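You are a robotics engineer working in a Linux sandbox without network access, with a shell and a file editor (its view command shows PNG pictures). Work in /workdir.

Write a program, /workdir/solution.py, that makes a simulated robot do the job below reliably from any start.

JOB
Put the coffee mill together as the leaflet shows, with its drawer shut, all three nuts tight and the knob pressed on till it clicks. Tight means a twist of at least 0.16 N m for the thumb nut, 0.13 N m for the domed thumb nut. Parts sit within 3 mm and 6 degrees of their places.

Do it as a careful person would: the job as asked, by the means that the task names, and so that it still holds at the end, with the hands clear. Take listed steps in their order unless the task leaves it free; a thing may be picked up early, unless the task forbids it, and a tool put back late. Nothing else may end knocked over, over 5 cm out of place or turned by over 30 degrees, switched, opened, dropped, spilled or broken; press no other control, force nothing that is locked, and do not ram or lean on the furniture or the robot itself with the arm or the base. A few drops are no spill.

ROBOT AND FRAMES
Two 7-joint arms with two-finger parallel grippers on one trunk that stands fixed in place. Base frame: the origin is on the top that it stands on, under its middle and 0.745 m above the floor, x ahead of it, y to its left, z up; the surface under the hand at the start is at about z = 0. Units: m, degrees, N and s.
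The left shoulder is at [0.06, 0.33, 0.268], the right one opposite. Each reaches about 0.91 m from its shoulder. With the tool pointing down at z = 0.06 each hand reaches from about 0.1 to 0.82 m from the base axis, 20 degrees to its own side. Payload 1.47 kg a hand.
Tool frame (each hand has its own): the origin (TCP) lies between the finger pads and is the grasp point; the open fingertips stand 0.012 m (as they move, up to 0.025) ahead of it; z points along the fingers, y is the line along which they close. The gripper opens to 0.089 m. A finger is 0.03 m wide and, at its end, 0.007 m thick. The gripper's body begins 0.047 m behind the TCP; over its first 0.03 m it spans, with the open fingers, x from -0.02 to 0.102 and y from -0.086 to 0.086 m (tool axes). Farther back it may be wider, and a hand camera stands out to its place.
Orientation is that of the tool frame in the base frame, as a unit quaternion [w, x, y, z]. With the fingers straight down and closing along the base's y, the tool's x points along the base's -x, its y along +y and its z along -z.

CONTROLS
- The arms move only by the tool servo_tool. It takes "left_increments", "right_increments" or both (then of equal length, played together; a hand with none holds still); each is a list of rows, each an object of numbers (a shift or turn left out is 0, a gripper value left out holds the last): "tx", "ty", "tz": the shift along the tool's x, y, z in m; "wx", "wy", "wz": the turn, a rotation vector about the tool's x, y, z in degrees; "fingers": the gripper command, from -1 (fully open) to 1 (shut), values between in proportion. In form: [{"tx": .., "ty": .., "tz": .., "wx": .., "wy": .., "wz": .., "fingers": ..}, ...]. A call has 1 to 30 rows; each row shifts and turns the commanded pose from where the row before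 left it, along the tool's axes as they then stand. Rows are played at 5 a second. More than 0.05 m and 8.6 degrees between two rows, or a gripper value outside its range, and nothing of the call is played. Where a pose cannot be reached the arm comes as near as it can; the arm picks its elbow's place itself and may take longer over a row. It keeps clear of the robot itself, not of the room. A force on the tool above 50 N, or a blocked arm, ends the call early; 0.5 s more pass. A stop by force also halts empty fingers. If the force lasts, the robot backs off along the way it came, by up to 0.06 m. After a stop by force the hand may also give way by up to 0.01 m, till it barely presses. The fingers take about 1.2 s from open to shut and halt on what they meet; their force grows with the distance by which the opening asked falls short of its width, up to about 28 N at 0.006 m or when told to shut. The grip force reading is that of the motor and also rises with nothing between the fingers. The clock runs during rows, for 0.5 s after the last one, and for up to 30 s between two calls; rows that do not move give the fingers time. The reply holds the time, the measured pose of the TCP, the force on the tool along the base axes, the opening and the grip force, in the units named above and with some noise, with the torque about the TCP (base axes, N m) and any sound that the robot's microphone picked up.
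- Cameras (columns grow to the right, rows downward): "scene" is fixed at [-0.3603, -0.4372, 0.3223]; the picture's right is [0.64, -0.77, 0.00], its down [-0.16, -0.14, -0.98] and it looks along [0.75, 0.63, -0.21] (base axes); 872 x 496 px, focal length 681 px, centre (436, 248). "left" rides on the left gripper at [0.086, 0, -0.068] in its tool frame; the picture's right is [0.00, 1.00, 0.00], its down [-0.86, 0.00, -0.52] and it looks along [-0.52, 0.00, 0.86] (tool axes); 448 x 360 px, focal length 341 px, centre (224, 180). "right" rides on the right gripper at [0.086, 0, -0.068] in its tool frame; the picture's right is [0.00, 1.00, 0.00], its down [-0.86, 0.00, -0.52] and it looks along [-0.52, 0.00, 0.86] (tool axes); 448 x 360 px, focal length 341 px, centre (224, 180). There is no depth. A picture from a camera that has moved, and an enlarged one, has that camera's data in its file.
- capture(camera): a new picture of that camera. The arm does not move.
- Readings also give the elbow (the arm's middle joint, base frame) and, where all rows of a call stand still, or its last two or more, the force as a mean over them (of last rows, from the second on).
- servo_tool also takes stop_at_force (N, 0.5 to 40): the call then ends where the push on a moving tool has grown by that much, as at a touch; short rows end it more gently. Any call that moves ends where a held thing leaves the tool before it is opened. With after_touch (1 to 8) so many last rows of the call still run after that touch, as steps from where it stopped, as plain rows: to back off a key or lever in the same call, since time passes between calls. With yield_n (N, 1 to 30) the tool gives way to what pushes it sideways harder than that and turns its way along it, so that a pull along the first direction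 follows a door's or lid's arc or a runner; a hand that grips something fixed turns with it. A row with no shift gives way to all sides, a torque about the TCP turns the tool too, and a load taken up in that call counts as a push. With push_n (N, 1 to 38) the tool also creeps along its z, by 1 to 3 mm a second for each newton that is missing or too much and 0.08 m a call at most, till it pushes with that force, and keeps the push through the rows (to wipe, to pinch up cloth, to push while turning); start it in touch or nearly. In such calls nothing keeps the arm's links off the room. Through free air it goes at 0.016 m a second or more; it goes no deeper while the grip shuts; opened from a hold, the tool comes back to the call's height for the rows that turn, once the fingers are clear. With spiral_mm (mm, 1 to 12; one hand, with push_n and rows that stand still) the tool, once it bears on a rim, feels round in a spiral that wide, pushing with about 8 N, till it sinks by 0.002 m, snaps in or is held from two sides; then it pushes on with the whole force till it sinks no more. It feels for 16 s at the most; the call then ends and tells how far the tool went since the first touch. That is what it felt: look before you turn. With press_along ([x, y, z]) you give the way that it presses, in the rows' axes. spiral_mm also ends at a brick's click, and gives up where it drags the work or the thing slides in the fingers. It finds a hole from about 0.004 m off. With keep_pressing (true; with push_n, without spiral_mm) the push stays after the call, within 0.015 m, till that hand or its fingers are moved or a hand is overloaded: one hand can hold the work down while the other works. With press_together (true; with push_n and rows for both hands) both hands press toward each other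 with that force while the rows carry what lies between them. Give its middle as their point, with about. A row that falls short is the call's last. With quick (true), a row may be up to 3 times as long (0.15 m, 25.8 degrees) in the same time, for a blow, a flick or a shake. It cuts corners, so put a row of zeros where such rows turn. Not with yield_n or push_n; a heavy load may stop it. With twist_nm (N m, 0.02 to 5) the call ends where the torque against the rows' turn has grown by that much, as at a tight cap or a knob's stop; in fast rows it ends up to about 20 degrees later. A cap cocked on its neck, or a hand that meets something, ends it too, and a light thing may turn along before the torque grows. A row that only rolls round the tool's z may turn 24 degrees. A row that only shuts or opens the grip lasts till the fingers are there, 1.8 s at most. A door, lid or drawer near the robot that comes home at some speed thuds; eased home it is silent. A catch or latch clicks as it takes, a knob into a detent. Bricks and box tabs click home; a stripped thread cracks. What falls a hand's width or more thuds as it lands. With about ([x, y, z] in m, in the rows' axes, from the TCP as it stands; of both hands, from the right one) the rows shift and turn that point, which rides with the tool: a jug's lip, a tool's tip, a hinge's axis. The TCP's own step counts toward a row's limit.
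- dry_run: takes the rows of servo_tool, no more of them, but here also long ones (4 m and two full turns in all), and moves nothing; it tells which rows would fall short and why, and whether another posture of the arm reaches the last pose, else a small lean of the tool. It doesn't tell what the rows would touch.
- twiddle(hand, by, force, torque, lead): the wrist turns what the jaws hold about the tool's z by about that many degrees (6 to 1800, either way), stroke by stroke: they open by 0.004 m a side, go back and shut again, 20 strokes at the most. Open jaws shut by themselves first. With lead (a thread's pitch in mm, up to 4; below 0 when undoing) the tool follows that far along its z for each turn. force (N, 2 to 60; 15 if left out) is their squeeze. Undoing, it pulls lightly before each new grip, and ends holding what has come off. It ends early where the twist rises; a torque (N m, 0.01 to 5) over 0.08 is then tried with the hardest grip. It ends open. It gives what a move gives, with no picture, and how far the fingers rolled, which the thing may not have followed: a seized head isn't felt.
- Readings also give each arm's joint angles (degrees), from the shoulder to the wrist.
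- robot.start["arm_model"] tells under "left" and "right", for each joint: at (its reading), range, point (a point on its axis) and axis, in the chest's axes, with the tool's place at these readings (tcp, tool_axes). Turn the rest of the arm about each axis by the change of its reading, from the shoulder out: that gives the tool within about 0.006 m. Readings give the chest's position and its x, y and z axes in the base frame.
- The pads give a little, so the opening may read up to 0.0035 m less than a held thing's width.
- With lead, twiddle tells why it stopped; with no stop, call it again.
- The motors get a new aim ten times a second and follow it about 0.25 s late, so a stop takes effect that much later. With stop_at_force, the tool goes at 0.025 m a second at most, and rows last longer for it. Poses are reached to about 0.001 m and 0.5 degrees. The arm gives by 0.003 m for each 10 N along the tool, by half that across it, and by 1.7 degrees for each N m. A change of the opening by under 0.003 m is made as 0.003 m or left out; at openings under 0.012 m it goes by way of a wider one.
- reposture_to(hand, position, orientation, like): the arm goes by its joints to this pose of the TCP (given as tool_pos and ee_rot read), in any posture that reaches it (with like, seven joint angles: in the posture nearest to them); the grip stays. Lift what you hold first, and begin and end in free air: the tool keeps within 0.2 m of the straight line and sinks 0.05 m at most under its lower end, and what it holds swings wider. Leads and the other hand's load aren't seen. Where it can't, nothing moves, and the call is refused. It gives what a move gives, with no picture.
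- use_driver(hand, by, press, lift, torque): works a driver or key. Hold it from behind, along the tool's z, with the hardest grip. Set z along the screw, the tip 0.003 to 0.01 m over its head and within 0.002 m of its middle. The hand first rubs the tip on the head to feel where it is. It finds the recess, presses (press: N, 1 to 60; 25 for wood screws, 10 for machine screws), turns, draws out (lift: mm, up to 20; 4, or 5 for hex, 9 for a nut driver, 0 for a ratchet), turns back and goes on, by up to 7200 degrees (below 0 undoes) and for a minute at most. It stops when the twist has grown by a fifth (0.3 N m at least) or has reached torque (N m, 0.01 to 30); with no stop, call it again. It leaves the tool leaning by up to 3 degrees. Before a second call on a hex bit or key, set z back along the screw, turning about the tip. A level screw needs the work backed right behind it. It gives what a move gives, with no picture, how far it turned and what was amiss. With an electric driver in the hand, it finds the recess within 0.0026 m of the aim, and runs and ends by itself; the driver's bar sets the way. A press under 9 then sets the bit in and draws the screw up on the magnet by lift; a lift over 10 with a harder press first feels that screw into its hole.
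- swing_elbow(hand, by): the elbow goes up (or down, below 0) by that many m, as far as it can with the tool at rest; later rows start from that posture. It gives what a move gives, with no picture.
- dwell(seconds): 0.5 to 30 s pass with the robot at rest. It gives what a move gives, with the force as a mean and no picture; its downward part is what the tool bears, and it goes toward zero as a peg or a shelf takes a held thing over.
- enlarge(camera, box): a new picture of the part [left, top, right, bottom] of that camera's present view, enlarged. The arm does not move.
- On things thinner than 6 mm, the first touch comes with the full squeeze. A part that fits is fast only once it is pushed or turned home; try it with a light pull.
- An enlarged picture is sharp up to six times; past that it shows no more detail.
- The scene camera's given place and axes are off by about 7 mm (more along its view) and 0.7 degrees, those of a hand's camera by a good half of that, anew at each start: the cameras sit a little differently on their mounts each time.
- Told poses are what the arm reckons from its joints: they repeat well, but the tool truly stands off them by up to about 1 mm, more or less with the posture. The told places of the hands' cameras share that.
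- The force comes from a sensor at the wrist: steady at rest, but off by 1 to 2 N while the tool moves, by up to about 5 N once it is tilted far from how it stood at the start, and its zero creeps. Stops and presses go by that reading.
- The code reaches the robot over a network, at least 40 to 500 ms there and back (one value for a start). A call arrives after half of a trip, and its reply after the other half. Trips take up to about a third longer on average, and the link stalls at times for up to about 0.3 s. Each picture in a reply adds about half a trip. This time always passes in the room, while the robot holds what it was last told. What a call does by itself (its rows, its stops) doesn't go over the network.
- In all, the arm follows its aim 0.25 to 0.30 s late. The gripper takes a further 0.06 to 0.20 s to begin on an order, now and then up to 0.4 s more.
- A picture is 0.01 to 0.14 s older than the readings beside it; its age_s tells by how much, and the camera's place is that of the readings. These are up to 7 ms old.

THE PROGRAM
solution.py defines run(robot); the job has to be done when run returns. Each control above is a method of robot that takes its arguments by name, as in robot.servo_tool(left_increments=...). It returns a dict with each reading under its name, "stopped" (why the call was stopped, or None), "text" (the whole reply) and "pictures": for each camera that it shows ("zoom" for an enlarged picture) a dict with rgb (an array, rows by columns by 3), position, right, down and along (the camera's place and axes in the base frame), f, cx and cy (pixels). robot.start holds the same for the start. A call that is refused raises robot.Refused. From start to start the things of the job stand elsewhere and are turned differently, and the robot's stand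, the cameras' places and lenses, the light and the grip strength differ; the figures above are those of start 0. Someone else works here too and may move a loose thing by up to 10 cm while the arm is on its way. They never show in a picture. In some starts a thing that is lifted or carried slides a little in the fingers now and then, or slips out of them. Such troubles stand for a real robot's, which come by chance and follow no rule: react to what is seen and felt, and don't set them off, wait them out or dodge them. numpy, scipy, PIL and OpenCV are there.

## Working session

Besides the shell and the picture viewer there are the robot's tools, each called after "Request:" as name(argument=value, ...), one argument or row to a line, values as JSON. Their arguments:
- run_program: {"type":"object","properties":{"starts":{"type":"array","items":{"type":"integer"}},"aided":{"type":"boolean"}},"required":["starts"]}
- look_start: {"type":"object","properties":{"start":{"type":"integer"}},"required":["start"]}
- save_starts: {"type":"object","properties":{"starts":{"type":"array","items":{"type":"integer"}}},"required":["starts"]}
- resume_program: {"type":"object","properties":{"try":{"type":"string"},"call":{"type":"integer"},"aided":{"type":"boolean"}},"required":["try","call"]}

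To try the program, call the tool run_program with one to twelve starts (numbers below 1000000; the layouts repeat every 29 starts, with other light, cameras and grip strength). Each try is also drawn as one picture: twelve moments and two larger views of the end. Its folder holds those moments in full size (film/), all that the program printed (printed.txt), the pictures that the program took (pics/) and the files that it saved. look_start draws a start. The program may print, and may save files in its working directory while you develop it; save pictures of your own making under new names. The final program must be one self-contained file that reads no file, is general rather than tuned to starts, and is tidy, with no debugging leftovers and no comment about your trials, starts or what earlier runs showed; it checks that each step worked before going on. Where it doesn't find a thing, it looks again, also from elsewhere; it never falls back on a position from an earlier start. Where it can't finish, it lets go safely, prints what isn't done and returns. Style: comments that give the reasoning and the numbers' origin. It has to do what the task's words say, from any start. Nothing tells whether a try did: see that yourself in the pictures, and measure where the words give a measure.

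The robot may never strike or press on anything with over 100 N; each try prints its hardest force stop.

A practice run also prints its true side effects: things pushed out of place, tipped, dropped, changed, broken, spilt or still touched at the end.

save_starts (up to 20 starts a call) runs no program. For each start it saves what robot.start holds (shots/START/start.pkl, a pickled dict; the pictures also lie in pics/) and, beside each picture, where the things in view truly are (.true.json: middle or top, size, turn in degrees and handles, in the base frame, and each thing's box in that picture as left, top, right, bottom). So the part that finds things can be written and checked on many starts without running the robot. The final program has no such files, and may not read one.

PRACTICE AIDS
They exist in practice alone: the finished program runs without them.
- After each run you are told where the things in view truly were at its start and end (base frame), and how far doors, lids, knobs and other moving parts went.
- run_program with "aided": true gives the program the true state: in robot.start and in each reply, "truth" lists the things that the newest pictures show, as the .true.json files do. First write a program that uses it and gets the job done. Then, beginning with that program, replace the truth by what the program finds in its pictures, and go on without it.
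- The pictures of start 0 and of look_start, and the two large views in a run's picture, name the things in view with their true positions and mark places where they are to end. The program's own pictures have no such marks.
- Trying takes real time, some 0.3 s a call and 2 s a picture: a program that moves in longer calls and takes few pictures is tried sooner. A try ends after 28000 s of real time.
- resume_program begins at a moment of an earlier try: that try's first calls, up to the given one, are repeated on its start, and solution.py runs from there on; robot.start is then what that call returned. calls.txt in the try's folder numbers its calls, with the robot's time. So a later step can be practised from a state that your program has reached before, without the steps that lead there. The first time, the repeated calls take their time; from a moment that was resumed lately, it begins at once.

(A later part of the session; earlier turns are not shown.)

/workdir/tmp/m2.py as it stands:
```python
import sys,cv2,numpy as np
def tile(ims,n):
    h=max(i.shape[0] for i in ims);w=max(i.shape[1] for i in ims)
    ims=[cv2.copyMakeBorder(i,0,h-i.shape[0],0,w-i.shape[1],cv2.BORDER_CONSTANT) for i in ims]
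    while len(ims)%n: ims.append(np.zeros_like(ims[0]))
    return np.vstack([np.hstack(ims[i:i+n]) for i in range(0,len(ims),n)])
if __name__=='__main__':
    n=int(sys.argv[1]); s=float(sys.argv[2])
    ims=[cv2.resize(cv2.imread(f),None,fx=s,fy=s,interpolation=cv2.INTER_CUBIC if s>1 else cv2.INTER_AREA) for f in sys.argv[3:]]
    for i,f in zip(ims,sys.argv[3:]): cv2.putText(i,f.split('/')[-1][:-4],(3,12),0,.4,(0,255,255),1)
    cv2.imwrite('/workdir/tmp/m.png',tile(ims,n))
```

View /workdir/tmp/m.png

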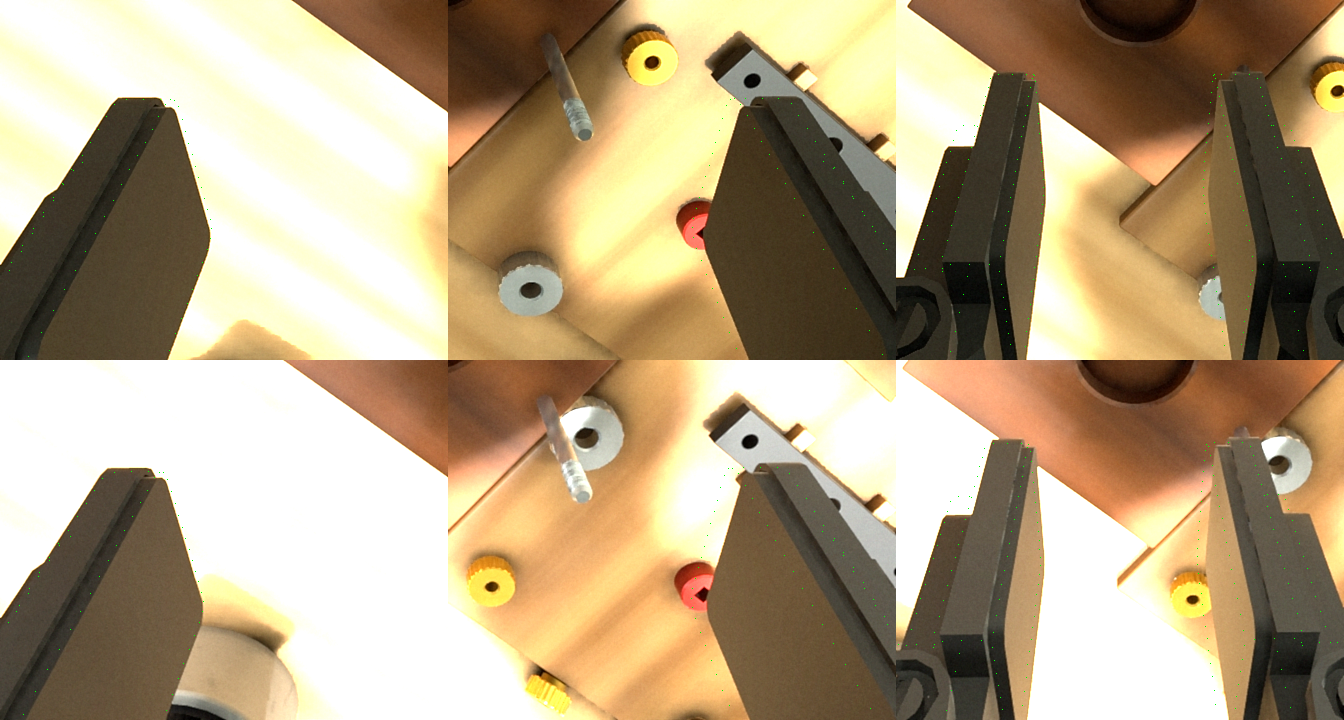

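```bash
cd /workdir; ls; wc -l src/* dev/*; ls runs | head -50
```

```text
dev
pics
runs
shots
solution.py
src
start0
tmp
    219 src/a_geom.py
     85 src/b_parts.py
    151 src/c_vision.py
    130 src/d_hand.py
      0 dev/__pycache__
     39 dev/collect1.py
     86 dev/dv.py
     46 dev/ex.py
    756 total
003_start11
004_start11
005_start3
006_start1
007_start3
008_start3
009_start0
009_start2
010_start1
010_start14
010_start19
010_start23
010_start25
010_start26
010_start27
010_start9wc: dev/__pycache__: Is a directory
```

```bash
cd /workdir; cat src/a_geom.py src/b_parts.py
```

```text
import itertools

import cv2
import numpy as np
from scipy import ndimage
from scipy.spatial.transform import Rotation

# ---------------------------------------------------------------------------------------------
# Poses are 4 x 4 matrices.  Lengths are in mm and angles in degrees, except in calls to the robot.
# ---------------------------------------------------------------------------------------------
X, Y, Z = np.eye(3)
norm = np.linalg.norm


def unit(v):
    return v / np.maximum(norm(v, axis=-1, keepdims=True), 1e-9)


def shift(x=0.0, y=0.0, z=0.0):
    pose = np.eye(4)
    pose[:3, 3] = (x, y, z) if np.isscalar(x) else x
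    return pose


def turn(axis, degrees=1.0):
    pose = np.eye(4)
    pose[:3, :3] = Rotation.from_rotvec(np.asarray(axis, float) * degrees, degrees=True).as_matrix()
    return pose


def inv(pose):
    return np.linalg.inv(pose)


def apply(pose, points):
    return np.asarray(points, float) @ pose[:3, :3].T + pose[:3, 3]


def rotvec(pose):
    return Rotation.from_matrix(pose[:3, :3]).as_rotvec(degrees=True)


def angle(a, b):
    return float(np.degrees(np.arccos(np.clip(unit(a) @ unit(b), -1, 1))))


def heading(v):
    return float(np.degrees(np.arctan2(v[1], v[0])))


def wrap(degrees, period=360.0):
    return (degrees + period / 2) % period - period / 2


def spun(pose, about, by):
    """The pose turned by the rotation vector `by` (base axes) round the point `about`."""
    return shift(about) @ turn(by) @ shift(-np.asarray(about)) @ pose


def swing(a, b):
    """The rotation vector of the shortest turn from direction a to direction b."""
    axis = np.cross(a, b)
    return (unit(axis) if norm(axis) > 1e-6 else unit(np.cross(a, [0.6, 0.8, 0.1]))) * angle(a, b)


# ---------------------------------------------------------------------------------------------
# Shapes: turned and extruded pieces.  A shape knows its edges (for finding it in pictures) and
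# the distance from any point to it (for what hides what, and for keeping clear).
# ---------------------------------------------------------------------------------------------
def polygon_distance(corners, u, v):
    """Signed distance from the points (u, v) to a polygon, below 0 inside."""
    square, inside = np.full(u.shape, np.inf), np.zeros(u.shape, bool)
    for a, b in zip(corners, np.roll(corners, -1, 0)):
        (du, dv), pu, pv = b - a, u - a[0], v - a[1]
        t = np.clip((pu * du + pv * dv) / (du * du + dv * dv), 0, 1)
        square = np.minimum(square, (pu - t * du) ** 2 + (pv - t * dv) ** 2)
        if dv:
            inside ^= ((a[1] > v) != (b[1] > v)) & (pu < pv * du / dv)
    return np.where(inside, -1, 1) * np.sqrt(square)


class Piece:
    """A polygon that is turned round z (given as r, z) or drawn out along z (given as x, y)."""

    def __init__(self, corners, heights=None, at=np.eye(4), hole=False, stuff=""):
        corners = np.array(corners, float)
        u, v = corners.T
        self.corners = corners if u @ np.roll(v, -1) > v @ np.roll(u, -1) else corners[::-1]
        self.heights, self.at, self.hole, self.stuff = heights, at, hole, stuff

    def distance(self, points):
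        x, y, z = apply(inv(self.at), points).T
        if self.heights is None:
            # The side that lies on the axis is no surface, so it is moved out of the way.
            corners = self.corners - np.outer(self.corners[:, 0] == 0, [50, 0])
            return polygon_distance(corners, np.hypot(x, y), z)
        across = polygon_distance(self.corners, x, y)
        along = np.maximum(self.heights[0] - z, z - self.heights[1])
        outside = np.hypot(np.maximum(across, 0), np.maximum(along, 0))
        return outside + np.minimum(np.maximum(across, along), 0)

    def lines(self):
        """The mesh's lines, each as: start, end and the normals of the two faces that meet there."""
        a, b = self.corners, np.roll(self.corners, -1, 0)
        out = unit((b - a)[:, ::-1] * [1, -1])
        lines = []
        for p, q, n, before in zip(a, b, out, np.roll(out, 1, 0)):
            if self.heights is not None:
                low, high = self.heights
                side = [*n, 0]
                lines += [([*p, low], [*q, low], side, -Z), ([*p, high], [*q, high], side, Z),
                          ([*p, low], [*p, high], side, [*before, 0])]
                continue
            step = np.pi / 24
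            for t in np.arange(48) * step:
                def at(rz, dt):
                    return [rz[0] * np.cos(t + dt * step), rz[0] * np.sin(t + dt * step), rz[1]]
                if p[0] > 0:
                    lines.append((at(p, 0), at(p, 1), at(n, 0.5), at(before, 0.5)))
                if abs(n[0]) > 0.05 and p[0] + q[0] > 0:
                    lines.append((at(p, 0), at(q, 0), at(n, 0.5), at(n, -0.5)))
        lines = np.array(lines, float) @ self.at[:3, :3].T
        lines[:, :2] += self.at[:3, 3]
        lines[:, 2:] *= -1 if self.hole else 1
        return lines


def lathe(*profile, **more):
    return Piece(profile, **more)


def rod(radius, low, high, **more):
    return lathe((0, low), (radius, low), (radius, high), (0, high), **more)


def box(x0, x1, y0, y1, z0, z1, **more):
    return Piece([(x0, y0), (x1, y0), (x1, y1), (x0, y1)], (z0, z1), **more)


class Shape:
    MARGIN = 8.0

    def __init__(self, *pieces, cell=0.5):
        self.pieces, self.cell = pieces, cell
        lines = np.concatenate([piece.lines() for piece in pieces])
        length = norm(lines[:, 1] - lines[:, 0], axis=1)
        count = np.ceil(length / (2.5 * cell)).astype(int)
        share = np.concatenate([(np.arange(n) + 0.5) / n for n in count])[:, None]
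        start, end, first, second = np.repeat(lines, count, 0).transpose(1, 0, 2)
        points = start + share * (end - start)
        outward = unit(first + second)
        # Lines that are buried in another piece, or where two pieces lie flush, are no edges.
        keep = (self.exact(points + 0.3 * outward) > 0.05) & (np.abs(self.exact(points)) < 0.25)
        keep &= np.minimum(self.exact(points + 0.3 * first), self.exact(points + 0.3 * second)) > -0.25
        self.points, self.along, self.outward = points[keep], unit(end - start)[keep], outward[keep]
        self.first, self.second = first[keep], second[keep]
        self.length = np.repeat(length / count, count)[keep]
        self.crease = (self.first * self.second).sum(1) < 0.8
        self.low, self.high = self.points.min(0), self.points.max(0)
        self.middle, self.radius = (self.low + self.high) / 2, norm(self.high - self.low) / 2
        self.field = None
        self.skin, self.facing, self.stuff = self.surface(max(2.5, 3 * cell))

    def surface(self, spacing):
        """Evenly spread points on the faces, with their normals and what they are made of."""
        axes = [np.linspace(a, b, int((b - a) / spacing) + 2) for a, b in zip(self.low - 0.1, self.high + 0.1)]
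        points = np.stack(np.meshgrid(*axes), -1).reshape(-1, 3)
        points = points[np.abs(self.exact(points)) < 0.55 * spacing]
        for _ in range(2):
            d = self.exact(points)
            normals = unit(np.stack([self.exact(points + 0.05 * e) - d for e in (X, Y, Z)], 1))
            points = points - d[:, None] * normals
        solid = [piece for piece in self.pieces if not piece.hole]
        nearest = np.argmin([piece.distance(points) for piece in solid], axis=0)
        return points, normals, np.array([piece.stuff for piece in solid])[nearest]

    def exact(self, points):
        distance = np.full(len(points), np.inf)
        for piece in self.pieces:
            d = piece.distance(points)
            distance = np.maximum(distance, -d) if piece.hole else np.minimum(distance, d)
        return distance

    def distance(self, points):
        """As exact(), but read from a table that is made at the first use."""
        origin = self.low - self.MARGIN
        if self.field is None:
            xs, ys, zs = (np.arange(a, b + self.MARGIN, self.cell) for a, b in zip(origin, self.high))
            plane = np.stack(np.meshgrid(0, ys, zs, indexing="ij"), -1).reshape(-1, 3)
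            slices = [self.exact(plane + x * X).astype(np.float32) for x in xs]
            self.field = np.reshape(slices, (len(xs), len(ys), len(zs)))
        index = np.rint((points - origin) / self.cell).astype(int)
        held = np.clip(index, 0, np.array(self.field.shape) - 1)
        beyond = np.sqrt(((index - held) ** 2).sum(-1)) * self.cell
        return self.field[held[..., 0], held[..., 1], held[..., 2]] + beyond

    def hides(self, points, eye):
        """Which points (in the shape's frame) are hidden from the eye by this shape."""
        ray = unit(eye - points)
        nearest = ((self.middle - points) * ray).sum(1)
        todo = np.flatnonzero(norm(points + nearest[:, None] * ray - self.middle, axis=1) < self.radius)
        depth = np.maximum(nearest - self.radius, self.cell)
        hidden = np.zeros(len(points), bool)
        while len(todo):
            d = self.distance(points[todo] + depth[todo, None] * ray[todo])
            hidden[todo] = d < -0.3 * self.cell
            depth[todo] += np.maximum(d, 2 * self.cell)
            todo = todo[~hidden[todo] & (depth[todo] < nearest[todo] + self.radius)]
        return hidden

    def edges(self, eye, most):
        """Evenly spread points (as indices) on the outlines and creases that the eye sees."""
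        ray = eye - self.points
        a, b = (ray * self.first).sum(1) > 0, (ray * self.second).sum(1) > 0
        index = np.flatnonzero((a != b) | (self.crease & a))
        seen = norm(np.cross(unit(ray[index]), self.along[index]), axis=1) * self.length[index]
        run = np.cumsum(seen)
        index = np.unique(index[np.searchsorted(run, (np.arange(most) + 0.5) / most * run[-1])])
        return index[~self.hides(self.points[index] + 0.6 * self.cell * self.outward[index], eye)]
# ---------------------------------------------------------------------------------------------
# The kit, measured on enlarged pictures.  Each part has its origin under it, on the axis of the
# mill, and stands as it will in the mill, whose x points from the drawer to the back.
# ---------------------------------------------------------------------------------------------
POST_Y, POST_TOP = 55.0, 142.0
CASE_HALF, CASE_TOP, PLINTH_TOP = 64.0, 80.0, 10.0
CRANK_ARM = 80.0
BOARD_TOP = 10.0


def segment(radius, chord):
    t = np.linspace(-1, 1, 28) * np.arccos(chord / radius)
    return radius * np.c_[np.cos(t), np.sin(t)]


def pin(radius, low, high, **more):
    return lathe((0, low), (radius, low), (radius, high - 1), (radius - 1, high), (0, high), **more)


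CASE = Shape(
    box(-90, 74, -74, 74, 0, PLINTH_TOP, stuff="black"),
    box(-CASE_HALF, CASE_HALF, -CASE_HALF, CASE_HALF, PLINTH_TOP, CASE_TOP, stuff="brown"),
    box(-64.1, 32, -29.5, 29.5, PLINTH_TOP, 46.5, hole=True),
    lathe((0, 80.1), (25, 80.1), (23.5, 78.5), (23.5, 66.3), (5.6, 66.3), (4.2, 65), (4.2, 58), (0, 58), hole=True),
    *(pin(2.9, CASE_TOP, POST_TOP, at=shift(y=y), stuff="steel") for y in (-POST_Y, POST_Y)), cell=1.5)
DRAWER = Shape(
    box(0, 93.5, -28, 28, 0, 34, stuff="wood"), box(0, 89.3, -24, 24, 4.5, 34.05, hole=True),
    box(-6.2, 0, -33.7, 33.7, 0.5, 39, stuff="brown"),
    lathe((0, 0), (4, 0), (4, 6.6), (6.8, 6.6), (7.8, 7.6), (7.8, 15.5), (5.8, 17.5), (0, 17.5),
          at=shift(-6.2, 0, 20.5) @ turn(Y, -90), stuff="brass"), cell=1.0)
SPINDLE = Shape(
    lathe((0, 0), (3, 0), (4, 1), (4, 13.7), (15.5, 13.7), (15.5, 17.5), (7.7, 37.5), (4.9, 37.5), (4.9, 89.8),
          (0, 89.8), stuff="steel"),
    box(-3.3, 3.3, -3.3, 3.3, 89.8, 101.3, stuff="steel"), pin(2.5, 101.3, 112, stuff="steel"))
RING = Shape(lathe((19.4, 0), (22, 0), (23, 1), (23, 27), (22, 28), (19.4, 28), stuff="iron"))
HOPPER = Shape(lathe((23.5, 0), (27, 0), (27, 14), (46, 31), (46, 42), (43.5, 42), (43.5, 32.4), (21.2, 19.5),
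                     (21.2, 14), (23.5, 14), stuff="copper"), cell=0.8)
BRIDGE = Shape(box(-11, 11, -67, 67, 0, 7.8, stuff="black"), rod(5.6, -0.05, 7.85, hole=True),
               *(rod(3.7, -0.05, 7.85, hole=True, at=shift(y=y)) for y in (-POST_Y, POST_Y)))
NUT = Shape(lathe((4.1, 0), (6.8, 0), (6.8, 4), (11.4, 4), (11.4, 14), (4.1, 14), (3.2, 13.1), (3.2, 0.9),
                  stuff="brass"), cell=0.4)
LID = Shape(
    Piece(segment(46.7, 12), (7.2, 10.5), stuff="brown"), Piece(segment(41, 12.4), (0, 7.2), stuff="wood"),
    lathe((0, 10.5), (4.9, 10.5), (4.9, 14.8), (5.9, 14.8), (6.9, 15.8), (6.9, 25), (6.3, 26.4), (4.9, 27), (0, 27),
          at=shift(27), stuff="brass"))
WHEEL = Shape(lathe((6.4, 0), (16.4, 0), (16.4, 11.8), (6.4, 11.8), (5.5, 10.9), (5.5, 0.9), stuff="steel"), cell=0.4)
CRANK = Shape(
    rod(11, 0, 11, stuff="red"), box(0, CRANK_ARM, -5.8, 5.8, 3.8, 10.9, stuff="red"),
    rod(8, 0, 11, at=shift(CRANK_ARM), stuff="red"), pin(2.9, 11, 23, at=shift(CRANK_ARM), stuff="steel"),
    box(-3.9, 3.9, -3.9, 3.9, -0.05, 11.05, hole=True))
DOME = Shape(lathe((3.5, 0), (10.4, 0), (10.4, 12), (9, 12), (8, 16), (4.9, 19.5), (0, 20.8), (0, 12), (2.7, 12),
                   (2.7, 0.8), stuff="steel"), cell=0.4)
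KNOB = Shape(lathe((4.4, 0), (7.5, 0), (7.5, 2.9), (13, 14), (13.6, 19.7), (13.3, 28), (10.8, 33), (5.3, 35.5),
                   (0, 36), (0, 13), (3.3, 13), (3.3, 1), stuff="ebony"), cell=0.4)

# What stands round about: the two boards that the parts come on, and the leaflet, which leans back.
BOARD = Shape(box(-135, 135, -120, 120, 0, BOARD_TOP, stuff="wood"), cell=2.0)
LEAFLET = Shape(box(0, 3, -210, 210, 0, 306, at=turn(Y, 30), stuff="paper"), cell=3.0)

# ---------------------------------------------------------------------------------------------
# The hand, in the tool frame: the sizes given with the robot, and the rest from pictures that
# one hand took of the other.  A finger has its origin at the middle of its pad's tip.
# ---------------------------------------------------------------------------------------------
FULL_OPEN = 88.8
CAMERA = shift(86, 0, -68) @ turn(Y, -31.25) @ turn(Z, 90)
EDGEWISE = turn(X, 90) @ turn(Y, 90)  # for outlines given as (y, z) and drawn out along x
FLATWISE = turn(X, 90)                # for outlines given as (x, z) and drawn out along y
FINGER = Shape(
    Piece([(-15, -40), (15, -40), (15, -2), (13, 0), (-13, 0), (-15, -2)], (-7, 0), at=FLATWISE),
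    box(-8, 8, 7, 12.5, -44, -7), box(-13, 13, 4, 17, -58, -39),
    Piece([(8, -44), (14, -38), (32, -56), (50, -60), (50, -80), (8, -80)], (-8, 8), at=EDGEWISE), cell=1.0)
PALM = Shape(
    Piece([(-20, -46), (26, -46), (37, -150), (-37, -150)], (-52, 52), at=FLATWISE),
    box(-54, -28, -22, 22, -119, -79), box(68, 106, -14, 14, -94, -60),
    Piece([(30, -130), (30, -112), (75, -80), (85, -92)], (-7, 7), at=FLATWISE),
    rod(50, -290, -150), cell=3.0)


def tip_ahead(opening):
    """The fingers hang on links of 55 mm, so their tips come forward as they shut (12 to 25 mm)."""
    return 12.0 + np.sqrt(55.0 ** 2 - (opening / 2 - 9) ** 2) - 42.05


def fingers(tool, opening):
    return [(FINGER, tool @ turn(Z, side) @ shift(0, opening / 2, tip_ahead(opening))) for side in (0, 180)]
```

```bash
cd /workdir; cat src/c_vision.py src/d_hand.py
```

```text
# ---------------------------------------------------------------------------------------------
# Pictures, and fitting a shape's edges to them.
# ---------------------------------------------------------------------------------------------
class Picture:
    FAINT = 0.02  # the least step in log colour per pixel that counts as an edge, above the grain

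    def __init__(self, told, tool, mount, blockers=()):
        self.rgb, self.f = told["rgb"], float(told["f"])
        self.centre = np.array([told["cx"], told["cy"]], float) - 0.5
        self.size = np.array(self.rgb.shape[1::-1])
        self.told = shift(np.array(told["position"]) * 1000.0)
        axes = np.column_stack([told["right"], told["down"], told["along"]])
        self.told[:3, :3] = Rotation.from_matrix(axes).as_matrix()
        self.tool, self.blockers = tool, list(blockers)
        self.set_mount(mount)
        self.fields = {}

    def set_mount(self, mount):
        """`mount` is where the camera truly sits, in the frame of its told place."""
        self.pose = self.told @ mount
        self.eye = self.pose[:3, 3]

    def project(self, points):
        p = (np.asarray(points, float) - self.eye) @ self.pose[:3, :3]
        return p[..., :2] * (self.f / np.maximum(p[..., 2:], 1.0)) + self.centre

    def rays(self, pixels):
        p = (np.asarray(pixels, float) - self.centre) / self.f
        return unit(p @ self.pose[:3, :2].T + self.pose[:3, 2])

    def on_level(self, pixels, z):
        ray = self.rays(pixels)
        return self.eye + ray * ((z - self.eye[2]) / np.minimum(ray[..., 2:], -1e-3))

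    def scale(self, point):
        """Pixels per mm at that point."""
        return self.f / max((point - self.eye) @ self.pose[:3, 2], 1.0)

    def shows(self, points, blockers=()):
        pixels = self.project(points)
        seen = ((pixels > 2) & (pixels < self.size - 3)).all(1)
        for shape, pose in (*self.blockers, *blockers):
            back, index = inv(pose), np.flatnonzero(seen)
            seen[index] = ~shape.hides(apply(back, points[index]), apply(back, self.eye))
        return seen

    def edge_field(self):
        """Squared colour gradient as two channels with the angle doubled, so that its sign drops out.

        Logarithms make it independent of the light; hue steps count extra because shadows have none.
        """
        if "edge" not in self.fields:
            r, g, b = cv2.split(np.log(self.rgb.astype(np.float32) + 14))
            total = 0
            for channel, blur in (((r + g + b) / 3, 0.8), (1.6 * (r - g), 1.2), (1.2 * (g - b), 1.2)):
                smooth = cv2.GaussianBlur(channel, (0, 0), blur)
                du, dv = (cv2.Scharr(smooth, -1, *order, scale=1 / 32) for order in ((1, 0), (0, 1)))
                total = total + np.dstack([du * du - dv * dv, 2 * du * dv])
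            self.fields["edge"] = total
        return self.fields["edge"]


def sample(image, pixels):
    pixels = np.asarray(pixels, np.float32)
    flat = np.clip(pixels.reshape(-1, pixels.shape[-2], 2), -9, 9999)
    values = cv2.remap(image, flat, None, cv2.INTER_LINEAR)
    return values.reshape(pixels.shape[:-1] + image.shape[2:])


def outline(shape, pose, picture, most, blockers=()):
    """A shape's edge points that the picture shows: in space, as pixels, and the edges' normals."""
    index = shape.edges(apply(inv(pose), picture.eye), most)
    points = apply(pose, shape.points[index])
    seen = picture.shows(points + 0.5 * shape.outward[index] @ pose[:3, :3].T, blockers)
    points, along = points[seen], shape.along[index[seen]] @ pose[:3, :3].T
    pixels = picture.project(points)
    return points, pixels, unit(picture.project(points + 0.1 * along) - pixels)[:, ::-1] * [1, -1]


def match(shape, pose, picture, reach, most=400, blockers=()):
    """Looks across each of the shape's edges for an edge in the picture, up to `reach` mm away.

    Gives the points, the direction in space in which each was sought, how far off the picture's
    edge lies (mm) and how clear it is (0 to 1).
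    """
    points, pixels, normal = outline(shape, pose, picture, most, blockers)
    if len(points) < 5:
        return np.zeros((0, 3)), np.zeros((0, 3)), np.zeros(0), np.zeros(0)
    scale = picture.f / ((points - picture.eye) @ picture.pose[:3, 2])
    span = max(reach * np.median(scale), 2.5)
    steps = np.arange(-np.ceil(span) - 1, np.ceil(span) + 1.1, 0.5)
    line = pixels[:, None] + steps[:, None] * normal[:, None]
    side = normal[:, None, ::-1] * [1.5, -1.5]
    field = sum(sample(picture.edge_field(), line + k * side) for k in (-1, 0, 1)) / 3
    u, v = normal.T[:, :, None]
    strength = np.sqrt(np.maximum(field[..., 0] * (u * u - v * v) + field[..., 1] * 2 * u * v, 0))
    before, here, after = strength[:, :-2], strength[:, 1:-1], strength[:, 2:]
    clear = here ** 2 / (here ** 2 + picture.FAINT ** 2) * ((here >= before) & (here > after))
    merit = clear * here ** 0.3 * np.exp(-(steps[1:-1] / span) ** 2)
    best = np.arange(len(points)), merit.argmax(1)
    bend = np.minimum(before[best] - 2 * here[best] + after[best], -1e-9)
    offset = steps[1:-1][best[1]] + 0.25 * np.clip((before[best] - after[best]) / bend, -2, 2)
    axes = picture.pose[:3, :3]
    slant = ((pixels - picture.centre) * normal).sum(1) / picture.f
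    return points, normal @ axes[:, :2].T - np.outer(slant, axes[:, 2]), offset / scale, clear[best]


def solve(rows, offsets, weights, prior, pull, tolerance):
    """Least squares in which offsets well beyond `tolerance` lose their say."""
    step = np.zeros(rows.shape[1])
    for k in (2.0, 1.4, 1.0, 1.0):
        w = weights / (1 + ((offsets - rows @ step) / (k * tolerance)) ** 2) ** 2
        step = np.linalg.solve(rows.T @ (rows * w[:, None]) + prior, rows.T @ (w * offsets) + pull)
    return step


def motion_rows(points, directions, about):
    """How far each point moves along its direction per mm of shift and per degree of turn."""
    return np.hstack([directions, np.radians(np.cross(points - about, directions))])


def fit(shape, pose, pictures, reaches=(3, 2, 1.2, 0.8, 0.6), slack=None, blockers=(), most=300):
    """Moves the shape till its edges lie on the pictures' edges.

    `slack` says how far (mm, degrees; base axes) it may be expected to lie from the given pose.
    """
    first = pose
    prior = np.diag(1.0 / np.array(slack or (10, 10, 10, 20, 20, 20), float) ** 2)
    for reach in reaches:
        middle = apply(pose, shape.middle)
        found = [match(shape, pose, p, reach, most, blockers) for p in pictures]
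        points, directions, offsets, clear = map(np.concatenate, zip(*found))
        if len(points) < 10:
            break
        back = np.r_[apply(first, shape.middle) - middle, rotvec(first @ inv(pose))]
        # Neighbouring points err alike, so each counts as a measurement good to twice the reach.
        step = solve(motion_rows(points, directions, middle), offsets, clear / (2 * reach) ** 2,
                     prior, prior @ back, 0.4 * reach)
        pose = shift(step[:3]) @ spun(pose, middle, step[3:])
    return pose


def agreement(shape, pose, pictures, blockers=(), within=0.4):
    """The share of the shape's edges that the pictures bear out."""
    marks = []
    for picture in pictures:
        _, _, offsets, clear = match(shape, pose, picture, 1.5 * within, 300, blockers)
        limit = max(within, 1.0 / picture.scale(apply(pose, shape.middle)))
        marks.append(clear * np.exp(-0.5 * (offsets / limit) ** 2))
    marks = np.concatenate(marks)
    return float(marks.sum() / max(len(marks), 30))
# ---------------------------------------------------------------------------------------------
# One arm: moving, feeling, gripping and looking.
# ---------------------------------------------------------------------------------------------
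DOWN = turn(Y, 180)  # fingers straight down, camera toward the robot


class Setback(Exception):
    """A step didn't go as meant.  It is tried again from a fresh look."""


def lean_and_twist(tool):
    """Splits an orientation into a twist round the vertical and the lean that follows it."""
    lean = swing(-Z, tool[:3, 2])
    return lean, heading((turn(-lean) @ tool @ DOWN)[:2, 0])


def camera_pose(target, distance, bearing, pitch):
    """The tool pose from which its camera looks at `target` along that bearing and down by `pitch`."""
    camera = turn(Z, bearing) @ turn(Y, pitch) @ turn(Y, 90) @ turn(Z, 90) @ shift(z=-distance)
    return shift(target) @ camera @ inv(CAMERA)


def rows_along(poses):
    rows = []
    for a, b in zip(poses, poses[1:]):
        step = inv(a) @ b
        rows.append(dict(zip(("tx", "ty", "tz", "wx", "wy", "wz"), map(float, (*step[:3, 3] / 1000, *rotvec(step))))))
    return rows


class Hand:
    def __init__(self, robot, name, readings):
        self.robot, self.name, self.readings = robot, name, readings
        self.side = 1 if name == "left" else -1
        self.shoulder = np.array(robot.start["arm_model"][name]["point"][0]) * 1000
        self.mount = np.eye(4)
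        self.held = None  # (shape, its pose in the tool frame)

    def call(self, control, **arguments):
        reply = getattr(self.robot, control)(**arguments)
        self.readings.update(reply)
        return reply

    def read(self, what):
        return np.array(self.readings[f"{self.name}_{what}"], float)

    @property
    def pose(self):
        pose = shift(self.read("tool_pos") * 1000)
        pose[:3, :3] = Rotation.from_quat(np.roll(self.read("ee_rot"), -1)).as_matrix()
        return pose

    @property
    def opening(self):
        return float(self.read("gripper_width")) * 1000

    def servo(self, rows, **options):
        for first in range(0, len(rows), 30):
            reply = self.call("servo_tool", **{f"{self.name}_increments": rows[first:first + 30]}, **options)
            if reply["stopped"]:
                break
        return reply

    def bearing_to(self, tool):
        return heading(tool[:3, 3] - self.shoulder)

    def roll(self, tool):
        """About where the last joint stands for this pose.  It ends where the camera faces the shoulder."""
        return wrap(lean_and_twist(tool)[1] - self.bearing_to(tool) - 180)

    def way(self, goals, step=40.0, degrees=8.0):
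        """Poses along straight lines through the goals, twisting the way round that the wrist allows."""
        poses = [self.pose]
        joint = self.side * self.read("joint angles")[6]
        roll = joint + wrap(self.roll(poses[0]) - joint)
        for goal in goals:
            start = poses[-1]
            # The elbow lends the wrist some 15 degrees more, which can save a full turn.
            end = roll + wrap(self.roll(goal) - roll)
            end = end if abs(end) < max(195, abs(roll) + 5) else self.roll(goal)
            (lean, twist), (end_lean, _) = lean_and_twist(start), lean_and_twist(goal)
            by = end - roll + self.bearing_to(goal) - self.bearing_to(start)
            far = goal[:3, 3] - start[:3, 3]
            count = int(max(norm(far) / step, np.hypot(by, norm(end_lean - lean)) * 1.05 / degrees)) + 1
            for t in np.arange(1, count + 1) / count:
                poses.append(shift(start[:3, 3] + t * far) @ turn(lean + t * (end_lean - lean))
                             @ turn(Z, twist + t * by) @ DOWN)
            roll = end
        return poses

    def reaches(self, goals):
        rows = rows_along(self.way(goals, 400.0, 60.0))
        try:
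            reply = self.robot.dry_run(**{f"{self.name}_increments": rows})
        except self.robot.Refused:
            return False
        return "fall short" not in reply["text"]

    def miss(self, goal):
        error = inv(goal) @ self.pose
        return norm(error[:3, 3]), norm(rotvec(error))

    def move(self, *goals, step=40.0, **options):
        return self.servo(rows_along(self.way(goals, step)), **options)

    def rest(self):
        return self.servo([{}])

    def open_to(self, opening):
        self.servo([{"fingers": float(np.clip(1 - 2 * opening / FULL_OPEN, -1, 1))}])

    def body(self, tool=None, opening=None):
        tool = self.pose if tool is None else tool
        return [(PALM, tool), *fingers(tool, self.opening if opening is None else opening)]

    def look(self, target=None, radius=None):
        """A picture from where the hand is: the whole view, or enlarged to `radius` round `target`."""
        tool = self.pose
        if target is None:
            told = self.robot.capture(camera=self.name)["pictures"][self.name]
        else:
            wide = self.robot.start["pictures"][self.name]
            size = np.array(wide["rgb"].shape[1::-1])
            p = apply(inv(tool @ CAMERA @ self.mount), target)
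            # Enlarging gains nothing beyond six times.
            half = np.clip(wide["f"] * radius / p[2] / size[1], 1 / 12, 1 / 2) * size
            centre = np.clip(p[:2] / p[2] * wide["f"] + (wide["cx"], wide["cy"]), half, size - half)
            corners = [int(round(c)) for c in (*(centre - half), *(centre + half))]
            told = self.robot.enlarge(camera=self.name, box=corners)["pictures"]["zoom"]
        return Picture(told, tool, self.mount, fingers(tool, self.opening))
```

```bash
cd /workdir; cat dev/dv.py dev/collect1.py tmp/cal2.py
```

```text
"""dev helpers: loads src pieces into one namespace"""
import glob,pickle,sys,json,time,os
_ns=globals()
for _f in sorted(glob.glob('/workdir/src/*.py')):
    exec(compile(open(_f).read(),_f,'exec'),_ns)
sys.path.insert(0,'/workdir/tmp')
from m2 import tile
np.set_printoptions(precision=2,suppress=True,linewidth=170)
def toolpose(s,h):
    q=s[h+'_ee_rot']; T=shift(np.array(s[h+'_tool_pos'])*1000); T[:3,:3]=Rotation.from_quat([*q[1:],q[0]]).as_matrix(); return T
def overlay(pic,items,k=2,flip=True,most=900,gain=1.0,crop=None):
    im=cv2.resize(np.clip(pic.rgb[:,:,::-1]*gain,0,255).astype(np.uint8),None,fx=k,fy=k,interpolation=cv2.INTER_CUBIC)
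    for sh,po in items:
        _,px,_=outline(sh,po,pic,most)
        for u,v in px: 
            a,b=int(round((u+.5)*k-.5)),int(round((v+.5)*k-.5))
            im[b,a]=(0,255,0)
            if k>1.4: im[b,a-1]=(0,255,0)
    if crop is not None:
        c=pic.project(crop[0])*k; r=int(crop[1]*pic.scale(crop[0])*k)
        im=cv2.resize(cv2.getRectSubPix(im,(2*r,2*r),(float(c[0]),float(c[1]))),(crop[2],crop[2]),interpolation=cv2.INTER_AREA)
    return im[::-1,::-1].copy() if flip else im
def show(ims,n,f='/workdir/tmp/m.png'): cv2.imwrite(f,tile(list(ims),n))
def label(im,t):
    for i,l in enumerate(str(t).split('\n')): cv2.putText(im,l,(3,13+14*i),0,.42,(0,255,255),1)
    return im
from scipy.spatial import cKDTree
def shapefit(make,P,groups,free=None,reaches=(3,2,1.2,.8,.6,.5,.4),mounts=None,slack=(10,10,10,20,20,20),cell=.5,most=700,verbose=True,psig=3):
    """groups: list of [pose, pictures, (slack)]; mounts: dict key->4x4 to be refined (pictures have .key)"""
    P=dict(P); free=list(P) if free is None else free; keys=list(mounts or {})
    ng=len(groups); n=len(free)+6*ng+6*len(keys)
    firsts=[g[0].copy() for g in groups]
    for reach in reaches:
        S=Shape(*make(P),cell=cell)
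        L0=np.concatenate([p.lines() for p in make(P)])
        cnt=np.ceil(norm(L0[:,1]-L0[:,0],axis=1)/(2.5*cell)).astype(int); sh=np.concatenate([(np.arange(k)+.5)/k for k in cnt])[:,None]
        def dense(L): L=np.repeat(L,cnt,0); return L[:,0]+sh*(L[:,1]-L[:,0])
        D0=dense(L0); tree=cKDTree(D0); dD=[]
        for k in free:
            L1=np.concatenate([p.lines() for p in make({**P,k:P[k]+.001})]); dD.append((dense(L1)-D0)/.001)
        R,O,W=[],[],[]
        prior=np.zeros(n); pull=np.zeros(n); prior[:len(free)]=1/psig**2
        for gi,g in enumerate(groups):
            pose,pics=g[:2]; mid=apply(pose,S.middle); o=len(free)+6*gi
            prior[o:o+6]=1/np.array(g[2] if len(g)>2 else slack,float)**2
            pull[o:o+6]=prior[o:o+6]*np.r_[apply(firsts[gi],S.middle)-mid,rotvec(firsts[gi]@inv(pose))]
            for p in pics:
                x,d,off,c=match(S,pose,p,reach,most)
                if not len(x): continue
                r=np.zeros((len(x),n)); idx=tree.query(apply(inv(pose),x))[1]
                for j in range(len(free)): r[:,j]=((dD[j][idx]@pose[:3,:3].T)*d).sum(1)
                r[:,o:o+6]=motion_rows(x,d,mid)
                if keys:
                    m=len(free)+6*ng+6*keys.index(p.key); A=p.pose[:3,:3]
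                    r[:,m:m+6]=-motion_rows((x-p.eye)@A,d@A,np.zeros(3))
                R.append(r);O.append(off);W.append(c)
        prior[len(free)+6*ng:]=np.tile([1/25]*3+[1]*3,len(keys))
        R,O,W=map(np.concatenate,(R,O,W))
        st=solve(R,O,W/(2*reach)**2,np.diag(prior),pull,.4*reach)
        for j,k in enumerate(free): P[k]+=st[j]
        for gi,g in enumerate(groups):
            s=st[len(free)+6*gi:][:6]; g[0]=shift(s[:3])@spun(g[0],apply(g[0],S.middle),s[3:])
        for ki,k in enumerate(keys):
            s=st[len(free)+6*ng+6*ki:][:6]; mounts[k]=mounts[k]@shift(s[:3])@turn(s[3:])
        if keys:
            for g in groups:
                for p in g[1]: p.set_mount(mounts[p.key])
    if verbose:
        print({k:round(float(v),2) for k,v in P.items()}); e=np.abs(O-R@st)
        print('median resid',np.median(e[W>.5]).round(3),'clear',W.mean().round(2))
        for g in groups: print(' pose',g[0][:3,3],rotvec(g[0]))
        for k in keys: print(' mount',k,mounts[k][:3,3],rotvec(mounts[k]))
    return P,Shape(*make(P),cell=cell)

def load(run,mounts=None):
    L=pickle.load(open(f'/workdir/runs/{run}/log.pkl','rb')); out=[]
    for e in L:
        t=dict(rgb=cv2.imdecode(e['rgb'],1),f=e['f'],cx=e['centre'][0]+.5,cy=e['centre'][1]+.5,position=e['told'][:3,3]/1000,right=e['told'][:3,0],down=e['told'][:3,1],along=e['told'][:3,2])
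        p=Picture(t,e['tool'],(mounts or {}).get(e['hand'],np.eye(4)),fingers(e['tool'],e['opening'])); p.name,p.key,p.opening,p.c=e['name'],e['hand'],e['opening'],e.get('c'); out.append(p)
    return out
def truth(s):
    T={}
    for f in glob.glob(f'/workdir/shots/{s%29}/pics/*.true.json'):
        for t in json.load(open(f))['things']: T[t['name'],tuple(t['centre'])]=t
    return list(T.values())
RUNS=sorted(d.split('/')[-2] for d in glob.glob('/workdir/runs/009*/log.pkl')+glob.glob('/workdir/runs/010*/log.pkl'))
import sys; sys.path.insert(0,'/workdir/dev')
from dv import *
def run(robot):
    t0=time.time()
    rd=dict(robot.start); L,R=Hand(robot,'left',rd),Hand(robot,'right',rd); log=[]
    def go(h,T):
        r=h.move(T)
        if h.miss(T)[0]>4 or h.miss(T)[1]>2: print(h.name,'miss',h.miss(T),T[:3,3],r['stopped'],h.read('joint angles'))
        h.rest()
    def view(h,c,d,b,pitch):
        for dd,db,dp in((0,0,0),(0,25,0),(0,0,15),(-40,-25,-10),(0,50,10),(-60,0,20),(0,90,10),(0,130,0)):
            T=camera_pose(c,d+dd,b+h.side*db,pitch+dp)
            if h.reaches([T]): return go(h,T)
        print('no view',c,b)
    def snap(h,name,c=None,r=None):
        p=h.look(c,r); log.append(dict(name=name,hand=h.name,tool=p.tool,opening=h.opening,rgb=cv2.imencode('.png',p.rgb)[1],told=p.told,f=p.f,centre=p.centre))
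    def bearing(h,c,want=0):
        az=heading(np.array(c)-h.shoulder); return want if h.side*(want-az)>25 else az+25*h.side
    def park(h): go(h,shift(300,h.side*430,330)@turn(Z,h.side*45)@DOWN)
    s=int(os.getcwd().split('start')[-1]); T={}
    for f in glob.glob(f'/workdir/shots/{s%29}/pics/*.true.json'):
        for t in json.load(open(f))['things']: T[t['name'],tuple(t['centre'])]=t
    C=np.array([c for n,c in T if n=='mill case'][0])*1000+[0,0,10]
    for h,o,ys in((R,L,(-370,-230,-90,50)),(L,R,(520,380,240,100))):
        park(o)
        for i,y in enumerate(ys):
            for x in ((230,450) if i%2 else (450,230)):
                c=np.array([x,y,0.]); view(h,c,340,bearing(h,c),75); snap(h,'survey')
        for b,pitch,d in((0,59,230),(0,70,370),(70,50,330),(140,70,260)):
            view(h,C,d,h.side*b,pitch); snap(h,'cal',C,120)
        snap(h,'fing'); 
        for sy in(-1,1): snap(h,'fingz',apply(h.pose,[0,sy*48,0]),25)
        h.open_to(30); snap(h,'fingz',apply(h.pose,[0,0,10]),30); h.open_to(90)
        for k,(b,pitch) in enumerate(((0,59),(70,62))):
            for (n,c),t in T.items():
                if (c[1]*1000>C[1])!=(h is L) or n in('mill case','mill leaflet') or 'board' in n or 'size' not in t: continue
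                c=np.array(c)*1000; rad=max(t['size'])*500
                view(h,c,310,bearing(h,c)+h.side*b,pitch); snap(h,'close:'+n,c,rad*1.1+14); log[-1]['c']=c
    pickle.dump(log,open('log.pkl','wb')); print('real',time.time()-t0)
import sys; sys.path.insert(0,'/workdir/dev')
from dv import *
def calibrate(pics,pose,use=0):
    mount=np.eye(4); first=pose
    prior=np.diag(1/np.array([10,10,1,.2,.2,5,4,4,4,.5,.5,.5])**2)
    for reach in (6,4,3,2,1.5,1.2,1,.8):
        R,O,W=[],[],[]; mid=apply(pose,CASE.middle)
        for p in pics:
            p.set_mount(mount); A=p.pose[:3,:3]
            x,d,o,c=match(CASE,pose,p,reach,500)
            R.append(np.hstack([motion_rows(x,d,mid),-motion_rows((x-p.eye)@A,d@A,0)]));O.append(o);W.append(c)
        back=np.r_[apply(first,CASE.middle)-mid,rotvec(first@inv(pose)),-mount[:3,3],-rotvec(mount)]
        st=solve(*map(np.concatenate,(R,O)),np.concatenate(W)/(2*reach)**2,prior,prior@back,.4*reach)
        pose=shift(st[:3])@spun(pose,mid,st[3:6]); mount=mount@shift(st[6:9])@turn(st[9:])
    for p in pics: p.set_mount(mount)
    return pose,mount
if __name__=='__main__':
  MM={};ims=[]
  for r in RUNS:
    P=load(r); t=[t for t in truth(int(r.split('start')[1])) if t['name']=='mill case'][0]
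    T=shift(t['centre'][0]*1000,t['centre'][1]*1000,0)@turn(Z,t['yaw']+90)@shift(8)
    MM[r]={}
    for h in('left','right'):
        pics=[p for p in P if p.key==h and p.name=='cal']
        pose,m=calibrate(pics,T); MM[r][h]=m
        fp=[p for p in P if p.key==h and p.name=='fingz']; out=[]
        for p in fp: p.set_mount(m); bl=p.blockers; p.blockers=[]; p.bl=bl
        print(r[4:],h[0],(inv(T)@pose)[:3,3],'mount',m[:3,3],rotvec(m),round(agreement(CASE,pose,pics),2))
        if r in RUNS[1:3] and h=='right': ims+=[overlay(p,p.bl,1,gain=2.2,flip=False,most=1500) for p in fp]
  pickle.dump(MM,open('tmp/mounts.pkl','wb')); show(ims,3)
```

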